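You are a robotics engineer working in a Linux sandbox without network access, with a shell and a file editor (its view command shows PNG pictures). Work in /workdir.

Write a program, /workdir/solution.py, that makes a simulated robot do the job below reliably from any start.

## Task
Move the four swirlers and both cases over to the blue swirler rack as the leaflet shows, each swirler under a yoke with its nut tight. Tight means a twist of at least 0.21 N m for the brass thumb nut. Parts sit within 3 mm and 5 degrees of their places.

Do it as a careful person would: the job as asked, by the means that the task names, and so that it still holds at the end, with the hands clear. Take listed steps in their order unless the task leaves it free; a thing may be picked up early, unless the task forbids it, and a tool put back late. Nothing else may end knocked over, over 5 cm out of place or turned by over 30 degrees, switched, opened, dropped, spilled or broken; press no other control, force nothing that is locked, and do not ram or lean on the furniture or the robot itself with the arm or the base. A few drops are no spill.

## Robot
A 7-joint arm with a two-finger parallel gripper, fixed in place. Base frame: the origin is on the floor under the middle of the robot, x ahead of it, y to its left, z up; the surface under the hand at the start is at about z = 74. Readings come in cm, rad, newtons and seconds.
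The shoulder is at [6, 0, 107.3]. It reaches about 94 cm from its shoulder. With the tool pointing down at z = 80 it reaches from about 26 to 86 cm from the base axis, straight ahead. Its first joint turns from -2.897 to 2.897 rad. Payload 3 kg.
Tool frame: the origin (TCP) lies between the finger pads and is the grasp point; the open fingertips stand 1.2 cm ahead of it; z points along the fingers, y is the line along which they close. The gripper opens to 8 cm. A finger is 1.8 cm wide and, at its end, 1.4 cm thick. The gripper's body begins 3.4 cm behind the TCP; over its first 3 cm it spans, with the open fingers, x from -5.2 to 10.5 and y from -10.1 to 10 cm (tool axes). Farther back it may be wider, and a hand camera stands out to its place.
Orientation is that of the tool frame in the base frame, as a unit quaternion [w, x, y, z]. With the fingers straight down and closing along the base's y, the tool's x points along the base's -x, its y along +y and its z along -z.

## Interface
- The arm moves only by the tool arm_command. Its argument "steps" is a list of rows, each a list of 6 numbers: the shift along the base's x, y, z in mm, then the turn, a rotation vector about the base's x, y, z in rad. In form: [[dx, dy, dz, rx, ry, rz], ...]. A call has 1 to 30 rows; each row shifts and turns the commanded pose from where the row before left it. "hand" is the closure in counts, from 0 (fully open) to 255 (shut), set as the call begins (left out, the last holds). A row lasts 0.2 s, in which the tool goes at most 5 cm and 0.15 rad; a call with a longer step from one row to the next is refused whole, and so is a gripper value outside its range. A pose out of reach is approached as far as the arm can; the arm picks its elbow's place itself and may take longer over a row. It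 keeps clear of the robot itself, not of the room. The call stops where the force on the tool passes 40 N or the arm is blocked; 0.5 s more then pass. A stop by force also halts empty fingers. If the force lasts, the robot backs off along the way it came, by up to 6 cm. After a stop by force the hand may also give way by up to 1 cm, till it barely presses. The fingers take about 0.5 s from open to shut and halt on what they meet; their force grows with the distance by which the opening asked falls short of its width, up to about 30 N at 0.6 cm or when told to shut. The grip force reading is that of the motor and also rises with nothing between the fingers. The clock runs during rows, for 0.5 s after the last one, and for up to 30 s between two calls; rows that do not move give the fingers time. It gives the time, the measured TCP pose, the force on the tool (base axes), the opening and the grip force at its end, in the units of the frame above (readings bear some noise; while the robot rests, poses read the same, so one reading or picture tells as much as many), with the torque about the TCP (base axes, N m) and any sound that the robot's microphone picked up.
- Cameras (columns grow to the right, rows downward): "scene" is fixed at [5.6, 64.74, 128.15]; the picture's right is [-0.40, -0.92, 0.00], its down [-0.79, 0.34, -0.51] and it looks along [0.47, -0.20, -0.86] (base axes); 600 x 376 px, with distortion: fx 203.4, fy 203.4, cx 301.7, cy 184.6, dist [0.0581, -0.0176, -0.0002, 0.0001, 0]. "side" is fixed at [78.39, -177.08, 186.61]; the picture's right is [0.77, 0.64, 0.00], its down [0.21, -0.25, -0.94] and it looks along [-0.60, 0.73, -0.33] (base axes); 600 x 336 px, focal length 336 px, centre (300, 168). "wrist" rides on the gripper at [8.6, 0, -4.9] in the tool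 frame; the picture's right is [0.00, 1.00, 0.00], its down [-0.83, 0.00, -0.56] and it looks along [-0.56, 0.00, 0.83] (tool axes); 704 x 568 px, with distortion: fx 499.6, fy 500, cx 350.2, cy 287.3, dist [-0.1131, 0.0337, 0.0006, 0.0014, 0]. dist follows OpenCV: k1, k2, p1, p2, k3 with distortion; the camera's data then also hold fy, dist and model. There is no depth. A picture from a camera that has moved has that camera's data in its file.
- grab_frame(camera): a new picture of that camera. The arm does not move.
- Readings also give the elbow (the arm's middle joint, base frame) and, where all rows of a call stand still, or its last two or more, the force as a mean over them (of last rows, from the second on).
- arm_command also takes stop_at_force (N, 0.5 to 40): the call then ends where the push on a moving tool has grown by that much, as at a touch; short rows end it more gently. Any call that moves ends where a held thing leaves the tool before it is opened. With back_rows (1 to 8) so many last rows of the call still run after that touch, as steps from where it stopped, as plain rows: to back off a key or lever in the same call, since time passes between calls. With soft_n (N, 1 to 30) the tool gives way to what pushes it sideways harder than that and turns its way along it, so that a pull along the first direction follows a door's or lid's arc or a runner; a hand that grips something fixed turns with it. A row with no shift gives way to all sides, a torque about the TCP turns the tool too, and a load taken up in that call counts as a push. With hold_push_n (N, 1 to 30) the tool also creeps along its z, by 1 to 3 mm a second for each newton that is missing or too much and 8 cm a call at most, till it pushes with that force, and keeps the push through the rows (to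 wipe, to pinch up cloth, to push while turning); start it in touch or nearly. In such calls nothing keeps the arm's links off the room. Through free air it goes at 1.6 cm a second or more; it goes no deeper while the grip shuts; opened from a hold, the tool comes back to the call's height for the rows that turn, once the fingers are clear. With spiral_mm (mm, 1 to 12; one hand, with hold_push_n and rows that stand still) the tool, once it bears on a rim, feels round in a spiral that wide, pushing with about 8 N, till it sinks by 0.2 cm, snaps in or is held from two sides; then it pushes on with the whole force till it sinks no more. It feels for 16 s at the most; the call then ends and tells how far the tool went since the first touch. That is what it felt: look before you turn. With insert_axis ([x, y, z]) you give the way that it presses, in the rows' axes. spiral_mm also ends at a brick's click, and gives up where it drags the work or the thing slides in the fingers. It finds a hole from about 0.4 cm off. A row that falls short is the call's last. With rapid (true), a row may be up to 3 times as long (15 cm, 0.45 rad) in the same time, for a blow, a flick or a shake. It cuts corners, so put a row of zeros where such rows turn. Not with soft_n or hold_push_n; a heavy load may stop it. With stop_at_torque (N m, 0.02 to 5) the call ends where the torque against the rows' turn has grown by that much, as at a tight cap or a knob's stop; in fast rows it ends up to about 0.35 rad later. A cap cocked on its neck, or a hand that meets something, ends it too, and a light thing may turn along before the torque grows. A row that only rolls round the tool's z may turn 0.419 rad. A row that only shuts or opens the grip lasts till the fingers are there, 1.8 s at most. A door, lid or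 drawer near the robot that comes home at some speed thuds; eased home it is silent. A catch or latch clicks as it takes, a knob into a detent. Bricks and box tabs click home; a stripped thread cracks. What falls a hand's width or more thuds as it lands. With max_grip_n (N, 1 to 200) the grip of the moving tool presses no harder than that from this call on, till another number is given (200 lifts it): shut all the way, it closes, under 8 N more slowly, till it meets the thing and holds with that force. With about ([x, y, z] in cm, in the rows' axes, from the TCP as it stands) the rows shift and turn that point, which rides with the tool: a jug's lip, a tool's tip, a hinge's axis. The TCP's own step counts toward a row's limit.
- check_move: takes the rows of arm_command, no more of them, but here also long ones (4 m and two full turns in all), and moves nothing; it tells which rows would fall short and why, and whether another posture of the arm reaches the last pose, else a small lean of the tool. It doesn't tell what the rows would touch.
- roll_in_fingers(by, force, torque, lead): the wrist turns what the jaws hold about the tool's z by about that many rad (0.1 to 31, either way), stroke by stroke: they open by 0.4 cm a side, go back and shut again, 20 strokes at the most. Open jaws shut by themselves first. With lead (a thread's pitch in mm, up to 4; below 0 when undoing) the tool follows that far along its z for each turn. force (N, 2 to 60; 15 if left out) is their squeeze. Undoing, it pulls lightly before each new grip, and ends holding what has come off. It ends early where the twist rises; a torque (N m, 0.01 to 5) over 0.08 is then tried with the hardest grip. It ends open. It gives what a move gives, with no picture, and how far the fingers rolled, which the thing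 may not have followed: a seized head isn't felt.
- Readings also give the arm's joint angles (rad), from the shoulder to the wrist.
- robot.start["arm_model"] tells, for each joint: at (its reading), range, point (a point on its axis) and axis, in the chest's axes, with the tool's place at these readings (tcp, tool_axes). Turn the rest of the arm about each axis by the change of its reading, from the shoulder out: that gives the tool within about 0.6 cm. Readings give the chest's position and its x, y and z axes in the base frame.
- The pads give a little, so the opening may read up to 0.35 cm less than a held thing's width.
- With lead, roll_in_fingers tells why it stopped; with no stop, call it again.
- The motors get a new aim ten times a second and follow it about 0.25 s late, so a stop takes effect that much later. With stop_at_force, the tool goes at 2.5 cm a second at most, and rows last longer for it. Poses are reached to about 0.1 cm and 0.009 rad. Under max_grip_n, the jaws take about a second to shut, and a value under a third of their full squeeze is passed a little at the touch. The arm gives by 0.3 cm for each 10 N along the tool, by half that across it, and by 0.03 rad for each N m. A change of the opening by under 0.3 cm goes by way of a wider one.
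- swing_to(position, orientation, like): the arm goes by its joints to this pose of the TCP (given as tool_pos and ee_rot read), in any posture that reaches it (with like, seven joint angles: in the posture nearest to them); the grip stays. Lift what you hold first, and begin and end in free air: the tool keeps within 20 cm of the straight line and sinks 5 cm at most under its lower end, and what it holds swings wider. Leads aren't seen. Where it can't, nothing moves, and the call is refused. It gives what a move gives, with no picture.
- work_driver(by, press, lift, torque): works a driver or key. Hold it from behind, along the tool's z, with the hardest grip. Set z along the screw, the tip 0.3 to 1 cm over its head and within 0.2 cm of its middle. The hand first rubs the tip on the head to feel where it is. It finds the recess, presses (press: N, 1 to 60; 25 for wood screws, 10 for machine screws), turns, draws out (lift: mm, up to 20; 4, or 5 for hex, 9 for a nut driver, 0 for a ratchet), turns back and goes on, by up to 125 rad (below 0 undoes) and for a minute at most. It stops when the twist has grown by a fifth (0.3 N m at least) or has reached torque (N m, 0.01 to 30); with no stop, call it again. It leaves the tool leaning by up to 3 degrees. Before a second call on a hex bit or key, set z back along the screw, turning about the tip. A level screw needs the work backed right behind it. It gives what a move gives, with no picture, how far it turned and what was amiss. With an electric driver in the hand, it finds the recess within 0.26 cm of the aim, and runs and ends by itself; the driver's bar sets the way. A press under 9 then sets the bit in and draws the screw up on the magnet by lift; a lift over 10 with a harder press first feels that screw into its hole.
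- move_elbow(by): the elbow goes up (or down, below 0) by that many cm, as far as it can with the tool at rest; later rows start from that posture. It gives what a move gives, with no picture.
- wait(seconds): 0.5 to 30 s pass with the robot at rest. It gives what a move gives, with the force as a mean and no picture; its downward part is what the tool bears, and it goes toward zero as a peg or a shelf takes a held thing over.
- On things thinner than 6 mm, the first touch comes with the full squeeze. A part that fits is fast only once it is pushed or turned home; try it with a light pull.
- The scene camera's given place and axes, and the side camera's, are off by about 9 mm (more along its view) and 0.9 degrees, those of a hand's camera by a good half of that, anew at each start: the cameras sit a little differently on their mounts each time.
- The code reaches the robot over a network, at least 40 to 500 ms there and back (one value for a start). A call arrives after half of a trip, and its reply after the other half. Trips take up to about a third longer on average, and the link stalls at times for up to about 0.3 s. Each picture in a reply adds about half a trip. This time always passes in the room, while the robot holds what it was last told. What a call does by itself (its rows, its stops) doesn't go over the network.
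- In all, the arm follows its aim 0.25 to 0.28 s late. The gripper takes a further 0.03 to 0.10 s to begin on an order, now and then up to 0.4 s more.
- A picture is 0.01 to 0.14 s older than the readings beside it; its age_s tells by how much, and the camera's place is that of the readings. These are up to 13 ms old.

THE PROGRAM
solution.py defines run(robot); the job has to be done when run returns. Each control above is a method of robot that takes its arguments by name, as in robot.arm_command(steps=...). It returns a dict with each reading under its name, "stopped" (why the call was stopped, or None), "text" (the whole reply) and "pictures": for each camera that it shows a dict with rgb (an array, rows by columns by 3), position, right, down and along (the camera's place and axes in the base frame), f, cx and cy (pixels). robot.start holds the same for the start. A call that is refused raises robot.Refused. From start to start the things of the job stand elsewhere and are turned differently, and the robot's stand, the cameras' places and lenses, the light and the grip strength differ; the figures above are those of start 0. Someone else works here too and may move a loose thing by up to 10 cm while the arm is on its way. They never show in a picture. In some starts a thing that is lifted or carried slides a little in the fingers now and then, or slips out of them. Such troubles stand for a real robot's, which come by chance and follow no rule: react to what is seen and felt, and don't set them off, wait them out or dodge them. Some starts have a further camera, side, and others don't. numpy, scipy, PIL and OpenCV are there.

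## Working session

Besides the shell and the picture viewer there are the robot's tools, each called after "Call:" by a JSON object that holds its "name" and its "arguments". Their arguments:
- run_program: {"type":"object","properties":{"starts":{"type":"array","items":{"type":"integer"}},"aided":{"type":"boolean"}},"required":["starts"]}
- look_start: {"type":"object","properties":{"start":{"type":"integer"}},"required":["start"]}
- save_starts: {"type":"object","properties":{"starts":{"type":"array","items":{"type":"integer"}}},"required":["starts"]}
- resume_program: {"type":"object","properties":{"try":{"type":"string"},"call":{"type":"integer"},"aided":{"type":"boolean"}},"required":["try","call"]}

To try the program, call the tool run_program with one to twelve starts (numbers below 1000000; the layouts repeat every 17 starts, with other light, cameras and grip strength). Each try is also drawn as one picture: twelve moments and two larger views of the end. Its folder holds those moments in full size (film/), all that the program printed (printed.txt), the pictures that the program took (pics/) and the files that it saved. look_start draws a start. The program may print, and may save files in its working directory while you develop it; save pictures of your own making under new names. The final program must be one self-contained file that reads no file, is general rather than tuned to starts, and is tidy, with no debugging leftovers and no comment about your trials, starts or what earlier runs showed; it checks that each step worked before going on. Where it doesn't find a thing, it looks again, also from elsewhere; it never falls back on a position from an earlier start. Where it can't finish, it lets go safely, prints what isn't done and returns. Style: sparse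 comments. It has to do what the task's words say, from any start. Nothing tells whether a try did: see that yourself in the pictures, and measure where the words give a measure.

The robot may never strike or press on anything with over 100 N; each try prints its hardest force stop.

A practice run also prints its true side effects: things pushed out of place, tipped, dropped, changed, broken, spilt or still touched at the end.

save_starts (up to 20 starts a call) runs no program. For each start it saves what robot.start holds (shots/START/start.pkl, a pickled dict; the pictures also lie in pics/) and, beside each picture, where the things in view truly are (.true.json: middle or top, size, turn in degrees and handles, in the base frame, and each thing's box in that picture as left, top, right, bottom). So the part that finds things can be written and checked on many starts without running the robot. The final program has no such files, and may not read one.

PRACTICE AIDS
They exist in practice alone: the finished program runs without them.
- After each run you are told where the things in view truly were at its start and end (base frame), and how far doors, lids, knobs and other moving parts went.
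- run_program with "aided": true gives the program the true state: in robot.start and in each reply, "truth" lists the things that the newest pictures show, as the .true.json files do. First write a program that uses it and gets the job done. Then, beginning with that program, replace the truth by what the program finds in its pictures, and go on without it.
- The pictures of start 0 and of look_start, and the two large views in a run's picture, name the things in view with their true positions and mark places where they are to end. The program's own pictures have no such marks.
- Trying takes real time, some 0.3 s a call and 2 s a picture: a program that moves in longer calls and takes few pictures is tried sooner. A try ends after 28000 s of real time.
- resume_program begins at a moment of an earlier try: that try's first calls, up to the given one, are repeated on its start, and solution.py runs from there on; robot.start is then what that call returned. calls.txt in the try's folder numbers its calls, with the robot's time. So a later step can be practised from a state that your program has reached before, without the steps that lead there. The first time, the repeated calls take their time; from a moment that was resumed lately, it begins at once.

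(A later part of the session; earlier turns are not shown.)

Call:
{"name": "run_program", "arguments": {"starts": [204,207,211,214,215,216,219,206,212,213,217,220]}}

```text
start 204: the program ran to its end; ended at 1300 s after 690 calls; force stops 0; side effects: none; picture: runs/028_start204/film.png
truly, at the start (base frame, cm): small swirler middle [15.0, 66.4, 77.1], turned -44.0 degrees; neck yoke middle [2.0, 63.6, 74.5], turned 23.0 degrees; small swirler middle [-2.4, 55.1, 77.1], turned -164.0 degrees; neck yoke middle [24.7, 32.9, 74.5], turned 45.0 degrees; small swirler middle [24.3, 74.1, 77.1], turned 8.0 degrees; neck yoke middle [33.2, 24.0, 74.5], turned 143.0 degrees; small swirler middle [8.7, 53.0, 77.1], turned 69.0 degrees; neck yoke middle [39.5, 18.0, 74.5], turned 121.0 degrees; pin case middle [56.4, 11.8, 75.9], turned -146.0 degrees; target case middle [62.3, 27.6, 75.9], turned -54.0 degrees; brass thumb nut middle [47.2, 15.6, 74.8], turned -101.0 degrees; brass thumb nut middle [55.2, 22.1, 74.8], turned -78.0 degrees; brass thumb nut middle [45.5, 9.7, 74.8], turned 103.0 degrees; blue swirler rack middle [35.4, 42.1, 77.4], turned -45.0 degrees; leaflet middle [49.4, 56.2, 91.3], turned -45.0 degrees
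truly, at the end (base frame, cm): small swirler middle [33.0, 44.6, 78.6], turned -67.0 degrees; neck yoke middle [33.0, 44.6, 79.0], turned -45.0 degrees; small swirler middle [37.8, 39.8, 78.6], turned 148.0 degrees; neck yoke middle [28.2, 49.4, 79.0], turned -45.0 degrees; small swirler middle [28.1, 49.4, 78.6], turned -37.0 degrees; neck yoke middle [42.6, 35.0, 79.0], turned 136.0 degrees; small swirler middle [42.6, 35.0, 78.6], turned 23.0 degrees; neck yoke middle [37.8, 39.8, 79.0], turned 135.0 degrees; pin case middle [23.2, 54.3, 77.4], turned -45.0 degrees; target case middle [47.5, 30.1, 77.4], turned 136.0 degrees; brass thumb nut middle [31.8, 53.1, 80.3], turned -93.0 degrees; brass thumb nut middle [41.5, 43.5, 80.3], turned -94.0 degrees; brass thumb nut middle [36.7, 48.3, 80.3], turned -72.0 degrees; brass thumb nut middle [46.3, 38.7, 80.3], turned 103.0 degrees; blue swirler rack middle [35.4, 42.2, 77.4], turned -45.0 degrees; leaflet middle [49.4, 56.2, 91.3], turned -45.0 degrees
All parts are in their places and the nuts are tight.

start 207: the program ran to its end; ended at 898 s after 615 calls; force stops 0; side effects: none; picture: runs/028_start207/film.png
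truly, at the start (base frame, cm): small swirler middle [12.0, 64.2, 77.1], turned -50.0 degrees; neck yoke middle [9.6, 56.0, 74.5], turned 33.0 degrees; small swirler middle [18.9, 72.6, 77.1], turned 91.0 degrees; neck yoke middle [19.9, 44.2, 74.5], turned 98.0 degrees; small swirler middle [23.9, 80.7, 77.1], turned 62.0 degrees; neck yoke middle [29.1, 33.7, 74.5], turned 62.0 degrees; small swirler middle [9.1, 74.9, 77.1], turned 9.0 degrees; neck yoke middle [43.0, 22.9, 74.5], turned 43.0 degrees; pin case middle [48.8, 25.9, 75.9], turned -130.0 degrees; target case middle [68.2, 37.4, 75.9], turned -91.0 degrees; brass thumb nut middle [56.6, 18.5, 74.8], turned 68.0 degrees; brass thumb nut middle [52.3, 31.5, 74.8], turned 12.0 degrees; brass thumb nut middle [36.4, 21.3, 74.8], turned -179.0 degrees; brass thumb nut middle [71.6, 45.8, 74.8], turned 44.0 degrees; blue swirler rack middle [35.4, 49.2, 77.4], turned -45.0 degrees
truly, at the end (base frame, cm): small swirler middle [42.6, 42.1, 78.6], turned -91.0 degrees; neck yoke middle [33.0, 51.7, 79.0], turned -45.0 degrees; small swirler middle [37.8, 46.9, 78.6], turned 84.0 degrees; neck yoke middle [37.9, 47.0, 79.0], turned 135.0 degrees; small swirler middle [28.2, 56.5, 78.6], turned 63.0 degrees; neck yoke middle [42.6, 42.1, 79.0], turned 136.0 degrees; small swirler middle [33.0, 51.7, 78.6], turned -12.0 degrees; neck yoke middle [28.2, 56.5, 79.0], turned -45.0 degrees; pin case middle [48.9, 26.0, 75.9], turned -131.0 degrees; target case middle [68.2, 37.4, 75.9], turned -91.0 degrees; brass thumb nut middle [41.5, 50.6, 80.3], turned 99.0 degrees; brass thumb nut middle [36.6, 55.4, 80.3], turned 19.0 degrees; brass thumb nut middle [46.3, 45.8, 80.3], turned -170.0 degrees; brass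 thumb nut middle [71.7, 41.8, 74.8], turned 44.0 degrees; blue swirler rack middle [35.4, 49.3, 77.4], turned -45.0 degrees; leaflet middle [49.4, 63.3, 91.3], turned -45.0 degrees
Stopped: the nut is not where it was. Not done: nut 4, case 1, case 2, the last check.

start 211: the program ran to its end; ended at 1141 s after 767 calls; force stops 0; side effects: none; picture: runs/028_start211/film.png
truly, at the start (base frame, cm): small swirler middle [33.2, 82.0, 77.1], turned 0.0 degrees; neck yoke middle [14.1, 64.0, 74.5], turned -149.0 degrees; small swirler middle [33.5, 68.9, 77.1], turned -158.0 degrees; neck yoke middle [30.9, 46.4, 74.5], turned 46.0 degrees; small swirler middle [22.3, 53.3, 77.1], turned 46.0 degrees; neck yoke middle [42.8, 35.6, 74.5], turned 67.0 degrees; small swirler middle [22.4, 67.0, 77.1], turned -29.0 degrees; neck yoke middle [51.7, 26.4, 74.5], turned 136.0 degrees; pin case middle [83.0, 25.7, 75.9], turned 131.0 degrees; target case middle [65.6, 25.0, 75.9], turned -148.0 degrees; brass thumb nut middle [56.3, 20.6, 74.8], turned 111.0 degrees; brass thumb nut middle [76.0, 29.8, 74.8], turned 164.0 degrees; brass thumb nut middle [72.6, 21.3, 74.8], turned -95.0 degrees
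truly, at the end (base frame, cm): small swirler middle [42.4, 56.5, 78.6], turned -24.0 degrees; neck yoke middle [42.4, 56.6, 79.0], turned 135.0 degrees; small swirler middle [47.2, 51.7, 78.6], turned -178.0 degrees; neck yoke middle [52.0, 46.8, 79.0], turned -45.0 degrees; small swirler middle [56.8, 42.1, 78.6], turned 2.0 degrees; neck yoke middle [56.8, 42.0, 79.0], turned 135.0 degrees; small swirler middle [52.0, 46.9, 78.6], turned -52.0 degrees; neck yoke middle [47.2, 51.7, 79.0], turned 135.0 degrees; pin case middle [37.5, 61.4, 77.4], turned 135.0 degrees; target case middle [61.7, 37.1, 77.4], turned 135.0 degrees; brass thumb nut middle [46.1, 60.2, 80.3], turned -125.0 degrees; brass thumb nut middle [60.5, 45.7, 80.3], turned 120.0 degrees; brass thumb nut middle [50.9, 55.4, 80.3], turned -165.0 degrees; brass thumb nut middle [55.7, 50.6, 80.3], turned -87.0 degrees; blue swirler rack middle [49.6, 49.3, 77.4], turned -45.0 degrees
All parts are in their places and the nuts are tight.

start 214: the program ran to its end; ended at 1145 s after 692 calls; force stops 0; side effects: none; picture: runs/028_start214/film.png
truly, at the start (base frame, cm): small swirler middle [12.2, 49.8, 77.1], turned -54.0 degrees; neck yoke middle [6.6, 43.3, 74.5], turned 29.0 degrees; small swirler middle [16.0, 57.2, 77.1], turned 76.0 degrees; neck yoke middle [16.3, 32.4, 74.5], turned 64.0 degrees; small swirler middle [20.1, 65.7, 77.1], turned -166.0 degrees; neck yoke middle [28.1, 22.5, 74.5], turned -157.0 degrees; small swirler middle [6.7, 61.9, 77.1], turned -66.0 degrees; neck yoke middle [41.1, 9.9, 74.5], turned 42.0 degrees; pin case middle [56.1, 6.5, 75.9], turned -40.0 degrees; target case middle [63.1, 12.8, 75.9], turned -100.0 degrees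; brass thumb nut middle [47.8, 11.5, 74.8], turned -41.0 degrees; brass thumb nut middle [54.3, 17.7, 74.8], turned -16.0 degrees; brass thumb nut middle [71.5, 32.4, 74.8], turned 71.0 degrees; brass thumb nut middle [64.7, 26.4, 74.8], turned 165.0 degrees; blue swirler rack middle [35.4, 35.1, 77.4], turned -45.0 degrees
truly, at the end (base frame, cm): small swirler middle [42.2, 28.1, 78.6], turned -98.0 degrees; neck yoke middle [27.8, 42.4, 79.0], turned -45.0 degrees; small swirler middle [37.4, 32.9, 78.6], turned 32.0 degrees; neck yoke middle [37.4, 32.9, 79.0], turned -45.0 degrees; small swirler middle [27.8, 42.4, 78.6], turned 171.0 degrees; neck yoke middle [42.2, 28.0, 79.0], turned 135.0 degrees; small swirler middle [32.6, 37.6, 78.6], turned -105.0 degrees; neck yoke middle [32.6, 37.6, 79.0], turned 136.0 degrees; pin case middle [22.8, 47.3, 77.4], turned -45.0 degrees; target case middle [47.1, 23.1, 77.4], turned -45.0 degrees; brass thumb nut middle [45.9, 31.7, 80.3], turned -10.0 degrees; brass thumb nut middle [41.1, 36.5, 80.3], turned 58.0 degrees; brass thumb nut middle [31.5, 46.1, 80.3], turned -51.0 degrees; brass thumb nut middle [36.3, 41.3, 80.3], turned 83.0 degrees; leaflet middle [49.4, 49.1, 91.3], turned -45.0 degrees; blue swirler rack middle [35.0, 35.3, 77.4], turned -45.0 degrees
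All parts are in their places and the nuts are tight.

start 215: the program ran to its end; ended at 1081 s after 691 calls; force stops 0; side effects: none; picture: runs/028_start215/film.png
truly, at the start (base frame, cm): small swirler middle [4.7, 57.2, 77.1], turned -147.0 degrees; neck yoke middle [-6.7, 58.8, 74.5], turned 40.0 degrees; small swirler middle [-5.8, 71.0, 77.1], turned -95.0 degrees; neck yoke middle [12.4, 45.0, 74.5], turned -163.0 degrees; small swirler middle [9.9, 79.7, 77.1], turned 126.0 degrees; neck yoke middle [23.2, 35.5, 74.5], turned 44.0 degrees; small swirler middle [6.6, 66.2, 77.1], turned 28.0 degrees; neck yoke middle [35.2, 26.5, 74.5], turned 41.0 degrees; pin case middle [49.4, 21.6, 75.9], turned 93.0 degrees; target case middle [58.5, 34.4, 75.9], turned -47.0 degrees; brass thumb nut middle [34.3, 16.1, 74.8], turned 103.0 degrees; brass thumb nut middle [42.9, 29.7, 74.8], turned -145.0 degrees; brass thumb nut middle [63.2, 50.3, 74.8], turned 61.0 degrees; brass thumb nut middle [45.2, 15.5, 74.8], turned -35.0 degrees; leaflet middle [42.3, 63.3, 91.3], turned -45.0 degrees; blue swirler rack middle [28.3, 49.2, 77.4], turned -45.0 degrees
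truly, at the end (base frame, cm): small swirler middle [35.5, 42.2, 78.6], turned 166.0 degrees; neck yoke middle [25.8, 51.7, 79.0], turned -45.0 degrees; small swirler middle [25.9, 51.7, 78.6], turned -116.0 degrees; neck yoke middle [30.7, 46.9, 79.0], turned 135.0 degrees; small swirler middle [21.1, 56.5, 78.6], turned 103.0 degrees; neck yoke middle [21.1, 56.5, 79.0], turned -45.0 degrees; small swirler middle [30.7, 47.0, 78.6], turned 7.0 degrees; neck yoke middle [35.5, 42.2, 79.0], turned -45.0 degrees; pin case middle [16.1, 61.4, 77.4], turned 135.0 degrees; target case middle [40.4, 37.2, 77.4], turned -44.0 degrees; brass thumb nut middle [39.2, 45.8, 80.3], turned 113.0 degrees; brass thumb nut middle [29.6, 55.4, 80.3], turned -94.0 degrees; brass thumb nut middle [24.8, 60.2, 80.3], turned 89.0 degrees; brass thumb nut middle [34.4, 50.6, 80.3], turned -26.0 degrees; blue swirler rack middle [28.3, 49.3, 77.4], turned -45.0 degrees; leaflet middle [42.5, 63.4, 91.3], turned -45.0 degrees
All parts are in their places and the nuts are tight.

start 216: the program ran to its end; ended at 1253 s after 659 calls; force stops 0; side effects: none; picture: runs/028_start216/film.png
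truly, at the start (base frame, cm): small swirler middle [31.4, 77.6, 77.1], turned 107.0 degrees; neck yoke middle [7.5, 53.0, 74.5], turned -123.0 degrees; small swirler middle [17.9, 79.8, 77.1], turned 103.0 degrees; neck yoke middle [22.2, 39.3, 74.5], turned 41.0 degrees; small swirler middle [20.9, 68.5, 77.1], turned -51.0 degrees; neck yoke middle [30.3, 25.1, 74.5], turned 37.0 degrees; small swirler middle [1.6, 66.1, 77.1], turned -136.0 degrees; neck yoke middle [43.0, 15.8, 74.5], turned 43.0 degrees; pin case middle [54.8, 14.0, 75.9], turned -137.0 degrees; target case middle [65.5, 23.7, 75.9], turned 13.0 degrees; brass thumb nut middle [53.2, 23.2, 74.8], turned -44.0 degrees; brass thumb nut middle [35.7, 15.3, 74.8], turned 60.0 degrees; brass thumb nut middle [72.4, 29.4, 74.8], turned 117.0 degrees; brass thumb nut middle [62.4, 16.5, 74.8], turned -128.0 degrees; blue swirler rack middle [35.4, 42.1, 77.4], turned -45.0 degrees; leaflet middle [49.4, 56.2, 91.3], turned -45.0 degrees
truly, at the end (base frame, cm): small swirler middle [27.9, 49.4, 78.6], turned 63.0 degrees; neck yoke middle [32.7, 44.7, 79.0], turned 135.0 degrees; small swirler middle [32.7, 44.6, 78.6], turned 81.0 degrees; neck yoke middle [27.9, 49.5, 79.0], turned -45.0 degrees; small swirler middle [37.6, 39.8, 78.6], turned -51.0 degrees; neck yoke middle [42.3, 35.0, 79.0], turned -45.0 degrees; small swirler middle [42.4, 35.1, 78.6], turned -179.0 degrees; neck yoke middle [37.5, 39.8, 79.0], turned 135.0 degrees; pin case middle [22.9, 54.4, 77.4], turned -45.0 degrees; target case middle [47.3, 30.1, 77.4], turned -45.0 degrees; brass thumb nut middle [41.3, 43.5, 80.3], turned 7.0 degrees; brass thumb nut middle [46.1, 38.7, 80.3], turned 69.0 degrees; brass thumb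 nut middle [31.6, 53.1, 80.3], turned 132.0 degrees; brass thumb nut middle [36.4, 48.3, 80.3], turned -118.0 degrees; blue swirler rack middle [35.2, 42.2, 77.4], turned -45.0 degrees; leaflet middle [49.4, 56.2, 91.3], turned -45.0 degrees
All parts are in their places and the nuts are tight.

start 219: the program ran to its end; ended at 711 s after 477 calls; force stops 0; side effects: sr swirler0 on the floor; picture: runs/028_start219/film.png
truly, at the start (base frame, cm): small swirler middle [71.8, 41.6, 77.1], turned 77.0 degrees; neck yoke middle [34.0, 35.0, 74.5], turned 14.0 degrees; small swirler middle [43.1, 39.2, 77.1], turned 14.0 degrees; neck yoke middle [34.9, 19.6, 74.5], turned -35.0 degrees; small swirler middle [50.9, 35.9, 77.1], turned 92.0 degrees; neck yoke middle [36.5, -0.1, 74.5], turned -1.0 degrees; small swirler middle [55.1, 43.0, 77.1], turned -20.0 degrees; neck yoke middle [34.7, -18.4, 74.5], turned -8.0 degrees; pin case middle [44.0, -26.7, 75.9], turned -88.0 degrees; target case middle [56.9, -22.0, 75.9], turned -107.0 degrees; brass thumb nut middle [72.7, -23.8, 74.8], turned -71.0 degrees; brass thumb nut middle [42.4, -16.6, 74.8], turned 157.0 degrees; brass thumb nut middle [57.8, -14.8, 74.8], turned -111.0 degrees; brass thumb nut middle [31.2, 3.4, 74.8], turned -7.0 degrees; blue swirler rack middle [49.8, 9.8, 77.4], turned -90.0 degrees; leaflet middle [69.9, 8.5, 91.3], turned -90.0 degrees
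truly, at the end (base frame, cm): neck yoke middle [34.0, 35.0, 74.5], turned 14.0 degrees; small swirler middle [49.8, -0.4, 78.6], turned -32.0 degrees; neck yoke middle [34.9, 19.6, 74.5], turned -35.0 degrees; small swirler middle [49.8, 6.4, 78.6], turned 70.0 degrees; neck yoke middle [36.5, -0.1, 74.5], turned -1.0 degrees; small swirler middle [49.8, 13.2, 78.6], turned -41.0 degrees; neck yoke middle [34.7, -18.4, 74.5], turned -8.0 degrees; pin case middle [44.0, -26.7, 75.9], turned -88.0 degrees; target case middle [56.9, -22.0, 75.9], turned -107.0 degrees; brass thumb nut middle [72.7, -23.8, 74.8], turned -71.0 degrees; brass thumb nut middle [42.4, -16.6, 74.8], turned 157.0 degrees; brass thumb nut middle [57.8, -14.8, 74.8], turned -111.0 degrees; brass thumb nut middle [31.2, 3.4, 74.8], turned -7.0 degrees; leaflet middle [69.9, 8.5, 91.3], turned -90.0 degrees; blue swirler rack middle [49.8, 9.8, 77.4], turned -90.0 degrees
Stopped: no further swirler was found. Not done: swirler 4, yoke 1, yoke 2, yoke 3, yoke 4, nut 1, nut 2, nut 3, nut 4, case 1, case 2, the last check.

start 206: the program ran to its end; ended at 1208 s after 681 calls; force stops 0; side effects: none; picture: runs/028_start206/film.png
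truly, at the start (base frame, cm): small swirler middle [22.7, 56.8, 77.1], turned -157.0 degrees; neck yoke middle [26.6, 31.3, 74.5], turned -151.0 degrees; small swirler middle [13.1, 63.3, 77.1], turned 77.0 degrees; neck yoke middle [32.8, 37.1, 74.5], turned -133.0 degrees; small swirler middle [33.9, 63.2, 77.1], turned 73.0 degrees; neck yoke middle [38.7, 25.7, 74.5], turned -22.0 degrees; small swirler middle [29.3, 70.2, 77.1], turned 170.0 degrees; neck yoke middle [52.7, 13.5, 74.5], turned 46.0 degrees; pin case middle [68.7, 11.1, 75.9], turned -86.0 degrees; target case middle [79.7, 30.1, 75.9], turned -108.0 degrees; brass thumb nut middle [69.4, 26.1, 74.8], turned -46.0 degrees; brass thumb nut middle [63.6, 3.6, 74.8], turned 154.0 degrees; brass thumb nut middle [45.1, 13.3, 74.8], turned 135.0 degrees; brass thumb nut middle [60.3, -2.0, 74.8], turned 1.0 degrees; blue swirler rack middle [46.0, 38.6, 77.4], turned -45.0 degrees
truly, at the end (base frame, cm): small swirler middle [52.9, 31.6, 78.6], turned 158.0 degrees; neck yoke middle [52.9, 31.6, 79.0], turned 135.0 degrees; small swirler middle [48.1, 36.4, 78.6], turned 33.0 degrees; neck yoke middle [38.5, 45.9, 79.0], turned -45.0 degrees; small swirler middle [43.3, 41.1, 78.6], turned 72.0 degrees; neck yoke middle [48.2, 36.4, 79.0], turned -45.0 degrees; small swirler middle [38.5, 46.0, 78.6], turned 147.0 degrees; neck yoke middle [43.3, 41.1, 79.0], turned 135.0 degrees; pin case middle [33.6, 50.9, 77.4], turned -45.0 degrees; target case middle [57.9, 26.6, 77.4], turned 135.0 degrees; brass thumb nut middle [42.2, 49.6, 80.3], turned -64.0 degrees; brass thumb nut middle [47.0, 44.8, 80.3], turned 162.0 degrees; brass thumb nut middle [56.6, 35.2, 80.3], turned 92.0 degrees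; brass thumb nut middle [51.8, 40.0, 80.3], turned 32.0 degrees; blue swirler rack middle [45.7, 38.8, 77.4], turned -45.0 degrees; leaflet middle [60.0, 52.7, 91.3], turned -45.0 degrees
All parts are in their places and the nuts are tight.

start 212: the program ran to its end; ended at 1102 s after 712 calls; force stops 0; side effects: none; picture: runs/028_start212/film.png
truly, at the start (base frame, cm): small swirler middle [19.0, 70.8, 77.1], turned -81.0 degrees; neck yoke middle [10.1, 45.8, 74.5], turned -136.0 degrees; small swirler middle [8.1, 75.4, 77.1], turned -7.0 degrees; neck yoke middle [17.3, 49.2, 74.5], turned 60.0 degrees; small swirler middle [5.3, 65.0, 77.1], turned -159.0 degrees; neck yoke middle [28.8, 37.4, 74.5], turned -115.0 degrees; small swirler middle [24.8, 82.5, 77.1], turned -106.0 degrees; neck yoke middle [39.7, 24.3, 74.5], turned 36.0 degrees; pin case middle [57.2, 21.0, 75.9], turned -32.0 degrees; target case middle [64.5, 31.8, 75.9], turned -65.0 degrees; brass thumb nut middle [71.3, 40.3, 74.8], turned 163.0 degrees; brass thumb nut middle [56.7, 33.7, 74.8], turned 143.0 degrees; brass thumb nut middle [47.8, 25.7, 74.8], turned -10.0 degrees; brass thumb nut middle [50.0, 12.8, 74.8], turned 101.0 degrees; blue swirler rack middle [35.4, 49.2, 77.4], turned -45.0 degrees
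truly, at the end (base frame, cm): small swirler middle [37.7, 46.9, 78.6], turned -103.0 degrees; neck yoke middle [37.7, 46.9, 79.0], turned 136.0 degrees; small swirler middle [32.9, 51.7, 78.6], turned -86.0 degrees; neck yoke middle [32.9, 51.8, 79.0], turned -45.0 degrees; small swirler middle [42.5, 42.1, 78.6], turned 157.0 degrees; neck yoke middle [28.2, 56.5, 79.0], turned 135.0 degrees; small swirler middle [28.1, 56.5, 78.6], turned -95.0 degrees; neck yoke middle [42.4, 42.1, 79.0], turned -45.0 degrees; pin case middle [23.1, 61.4, 77.4], turned -45.0 degrees; target case middle [47.5, 37.2, 77.4], turned -45.0 degrees; brass thumb nut middle [31.7, 60.2, 80.3], turned 129.0 degrees; brass thumb nut middle [36.6, 55.4, 80.3], turned -170.0 degrees; brass thumb nut middle [41.4, 50.6, 80.3], turned 22.0 degrees; brass thumb nut middle [46.2, 45.8, 80.3], turned 108.0 degrees; blue swirler rack middle [35.3, 49.3, 77.4], turned -45.0 degrees; leaflet middle [49.4, 63.3, 91.3], turned -45.0 degrees
All parts are in their places and the nuts are tight.

start 213: the program ran to its end; ended at 1188 s after 729 calls; force stops 0; side effects: none; picture: runs/028_start213/film.png
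truly, at the start (base frame, cm): small swirler middle [15.7, 74.5, 77.1], turned 58.0 degrees; neck yoke middle [5.0, 58.3, 74.5], turned 29.0 degrees; small swirler middle [4.1, 74.7, 77.1], turned 92.0 degrees; neck yoke middle [18.5, 48.2, 74.5], turned 49.0 degrees; small swirler middle [26.1, 80.6, 77.1], turned -23.0 degrees; neck yoke middle [30.9, 34.3, 74.5], turned -132.0 degrees; small swirler middle [11.4, 67.1, 77.1], turned 41.0 degrees; neck yoke middle [42.2, 19.5, 74.5], turned 40.0 degrees; pin case middle [61.1, 24.2, 75.9], turned -162.0 degrees; target case middle [74.2, 41.7, 75.9], turned 103.0 degrees; brass thumb nut middle [50.6, 12.2, 74.8], turned -4.0 degrees; brass thumb nut middle [50.8, 25.6, 74.8], turned -40.0 degrees; brass thumb nut middle [57.3, 34.6, 74.8], turned 101.0 degrees; brass thumb nut middle [54.7, 18.0, 74.8], turned 31.0 degrees; blue swirler rack middle [35.4, 49.2, 77.4], turned -45.0 degrees
truly, at the end (base frame, cm): small swirler middle [32.7, 51.8, 78.6], turned 49.0 degrees; neck yoke middle [32.7, 51.7, 79.0], turned -44.0 degrees; small swirler middle [37.5, 47.0, 78.6], turned 47.0 degrees; neck yoke middle [37.4, 46.9, 79.0], turned 136.0 degrees; small swirler middle [27.8, 56.5, 78.6], turned 1.0 degrees; neck yoke middle [27.8, 56.5, 79.0], turned 136.0 degrees; small swirler middle [42.3, 42.2, 78.6], turned -25.0 degrees; neck yoke middle [42.4, 42.1, 79.0], turned 135.0 degrees; pin case middle [22.9, 61.4, 77.4], turned -46.0 degrees; target case middle [47.2, 37.2, 77.4], turned 135.0 degrees; brass thumb nut middle [46.0, 45.9, 80.3], turned 5.0 degrees; brass thumb nut middle [41.1, 50.6, 80.3], turned -38.0 degrees; brass thumb nut middle [31.5, 60.2, 80.3], turned 85.0 degrees; brass thumb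 nut middle [36.3, 55.4, 80.3], turned 55.0 degrees; blue swirler rack middle [35.1, 49.3, 77.4], turned -45.0 degrees; leaflet middle [49.5, 63.8, 91.3], turned -45.0 degrees
All parts are in their places and the nuts are tight.

start 217: the program ran to its end; ended at 1016 s after 642 calls; force stops 0; side effects: none; picture: runs/028_start217/film.png
truly, at the start (base frame, cm): small swirler middle [59.0, 37.2, 77.1], turned 100.0 degrees; neck yoke middle [49.4, 33.6, 74.5], turned 9.0 degrees; small swirler middle [56.3, 46.8, 77.1], turned 41.0 degrees; neck yoke middle [50.4, 16.9, 74.5], turned -3.0 degrees; small swirler middle [67.7, 36.8, 77.1], turned -115.0 degrees; neck yoke middle [49.2, 2.6, 74.5], turned 4.0 degrees; small swirler middle [80.4, 42.3, 77.1], turned 108.0 degrees; neck yoke middle [48.7, -12.3, 74.5], turned -7.0 degrees; pin case middle [58.0, -25.4, 75.9], turned 5.0 degrees; target case middle [69.6, -16.7, 75.9], turned 133.0 degrees; brass thumb nut middle [62.4, -17.3, 74.8], turned -90.0 degrees; brass thumb nut middle [65.8, -25.1, 74.8], turned 121.0 degrees; brass thumb nut middle [78.0, -14.9, 74.8], turned -25.0 degrees; brass thumb nut middle [47.7, -26.5, 74.8], turned 112.0 degrees; blue swirler rack middle [64.8, 9.8, 77.4], turned -90.0 degrees; leaflet middle [84.7, 9.8, 91.3], turned -90.0 degrees
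truly, at the end (base frame, cm): small swirler middle [64.7, -0.1, 78.6], turned 56.0 degrees; neck yoke middle [64.6, 13.4, 79.0], turned -89.0 degrees; small swirler middle [64.6, 6.6, 78.6], turned -4.0 degrees; neck yoke middle [64.5, 20.3, 79.0], turned -89.0 degrees; small swirler middle [64.6, 13.4, 78.6], turned -137.0 degrees; neck yoke middle [64.7, -0.1, 79.0], turned 90.0 degrees; small swirler middle [64.6, 20.3, 78.6], turned 109.0 degrees; neck yoke middle [64.6, 6.6, 79.0], turned 90.0 degrees; pin case middle [64.5, 27.3, 77.4], turned 90.0 degrees; target case middle [64.6, -7.2, 77.4], turned 90.0 degrees; brass thumb nut middle [69.8, 6.7, 80.3], turned -104.0 degrees; brass thumb nut middle [69.8, 13.5, 80.3], turned 84.0 degrees; brass thumb nut middle [69.8, 20.3, 80.3], turned -111.0 degrees; brass thumb nut middle [69.9, -0.1, 80.3], turned 120.0 degrees; blue swirler rack middle [64.6, 10.1, 77.4], turned -90.0 degrees; leaflet middle [84.7, 9.8, 91.3], turned -90.0 degrees
All parts are in their places and the nuts are tight.

start 220: the program ran to its end; ended at 973 s after 686 calls; force stops 0; side effects: none; picture: runs/028_start220/film.png
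truly, at the start (base frame, cm): small swirler middle [41.7, 36.4, 77.1], turned -114.0 degrees; neck yoke middle [74.4, 48.2, 74.5], turned 147.0 degrees; small swirler middle [47.1, 44.5, 77.1], turned -137.0 degrees; neck yoke middle [42.1, 15.8, 74.5], turned -2.0 degrees; small swirler middle [55.1, 38.2, 77.1], turned -81.0 degrees; neck yoke middle [41.6, 1.8, 74.5], turned 2.0 degrees; small swirler middle [38.1, 45.8, 77.1], turned 107.0 degrees; neck yoke middle [41.1, -16.0, 74.5], turned -2.0 degrees; pin case middle [51.4, -28.2, 75.9], turned 157.0 degrees; target case middle [60.0, -25.4, 75.9], turned -76.0 degrees; brass thumb nut middle [53.2, -17.6, 74.8], turned 71.0 degrees; brass thumb nut middle [63.8, -16.7, 74.8], turned -8.0 degrees; brass thumb nut middle [71.6, -21.2, 74.8], turned 156.0 degrees; brass thumb nut middle [35.5, -5.0, 74.8], turned 84.0 degrees; blue swirler rack middle [54.8, 9.8, 77.4], turned -90.0 degrees; leaflet middle [74.7, 9.8, 91.3], turned -90.0 degrees
truly, at the end (base frame, cm): small swirler middle [54.9, -0.3, 78.6], turned -158.0 degrees; neck yoke middle [54.8, 6.5, 79.0], turned 91.0 degrees; small swirler middle [54.9, 13.3, 78.6], turned 167.0 degrees; neck yoke middle [54.8, 13.3, 79.0], turned -89.0 degrees; small swirler middle [54.9, 20.0, 78.6], turned -103.0 degrees; neck yoke middle [54.9, 20.1, 79.0], turned -90.0 degrees; small swirler middle [54.8, 6.5, 78.6], turned 63.0 degrees; neck yoke middle [54.8, -0.4, 79.0], turned 91.0 degrees; pin case middle [54.9, 27.1, 77.4], turned -90.0 degrees; target case middle [54.9, -7.3, 77.4], turned -90.0 degrees; brass thumb nut middle [60.1, 6.5, 80.3], turned 101.0 degrees; brass thumb nut middle [60.1, 13.3, 80.3], turned -46.0 degrees; brass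 thumb nut middle [60.1, 20.1, 80.3], turned 97.0 degrees; brass thumb nut middle [60.1, -0.3, 80.3], turned 70.0 degrees; leaflet middle [74.7, 9.8, 91.3], turned -90.0 degrees; blue swirler rack middle [54.9, 9.9, 77.4], turned -90.0 degrees
All parts are in their places and the nuts are tight.
```

```bash
cd /workdir && ls && wc -l src/*.py solution.py && ls runs | tail -14 && cat build.sh
```

```text
__pycache__
build.sh
pics
runs
shots
solution.py
src
start0
tmp
   329 src/a_base.py
   277 src/b_parts.py
   147 src/c_arm.py
   207 src/d_scene.py
   351 src/e_plan.py
   469 src/f_job.py
  1761 solution.py
  3541 total
027_start97
027_start99
028_start204
028_start206
028_start207
028_start211
028_start212
028_start213
028_start214
028_start215
028_start216
028_start217
028_start219
028_start220
#!/bin/bash
cd /workdir
if [ "$1" = final ]; then cat src/[a-z]_*.py | grep -v '^ *dev(' > solution.py; else cat src/[a-z]_*.py $1 tmp/dev.py > solution.py; fi
python3 -m py_compile solution.py && wc -l solution.py
```

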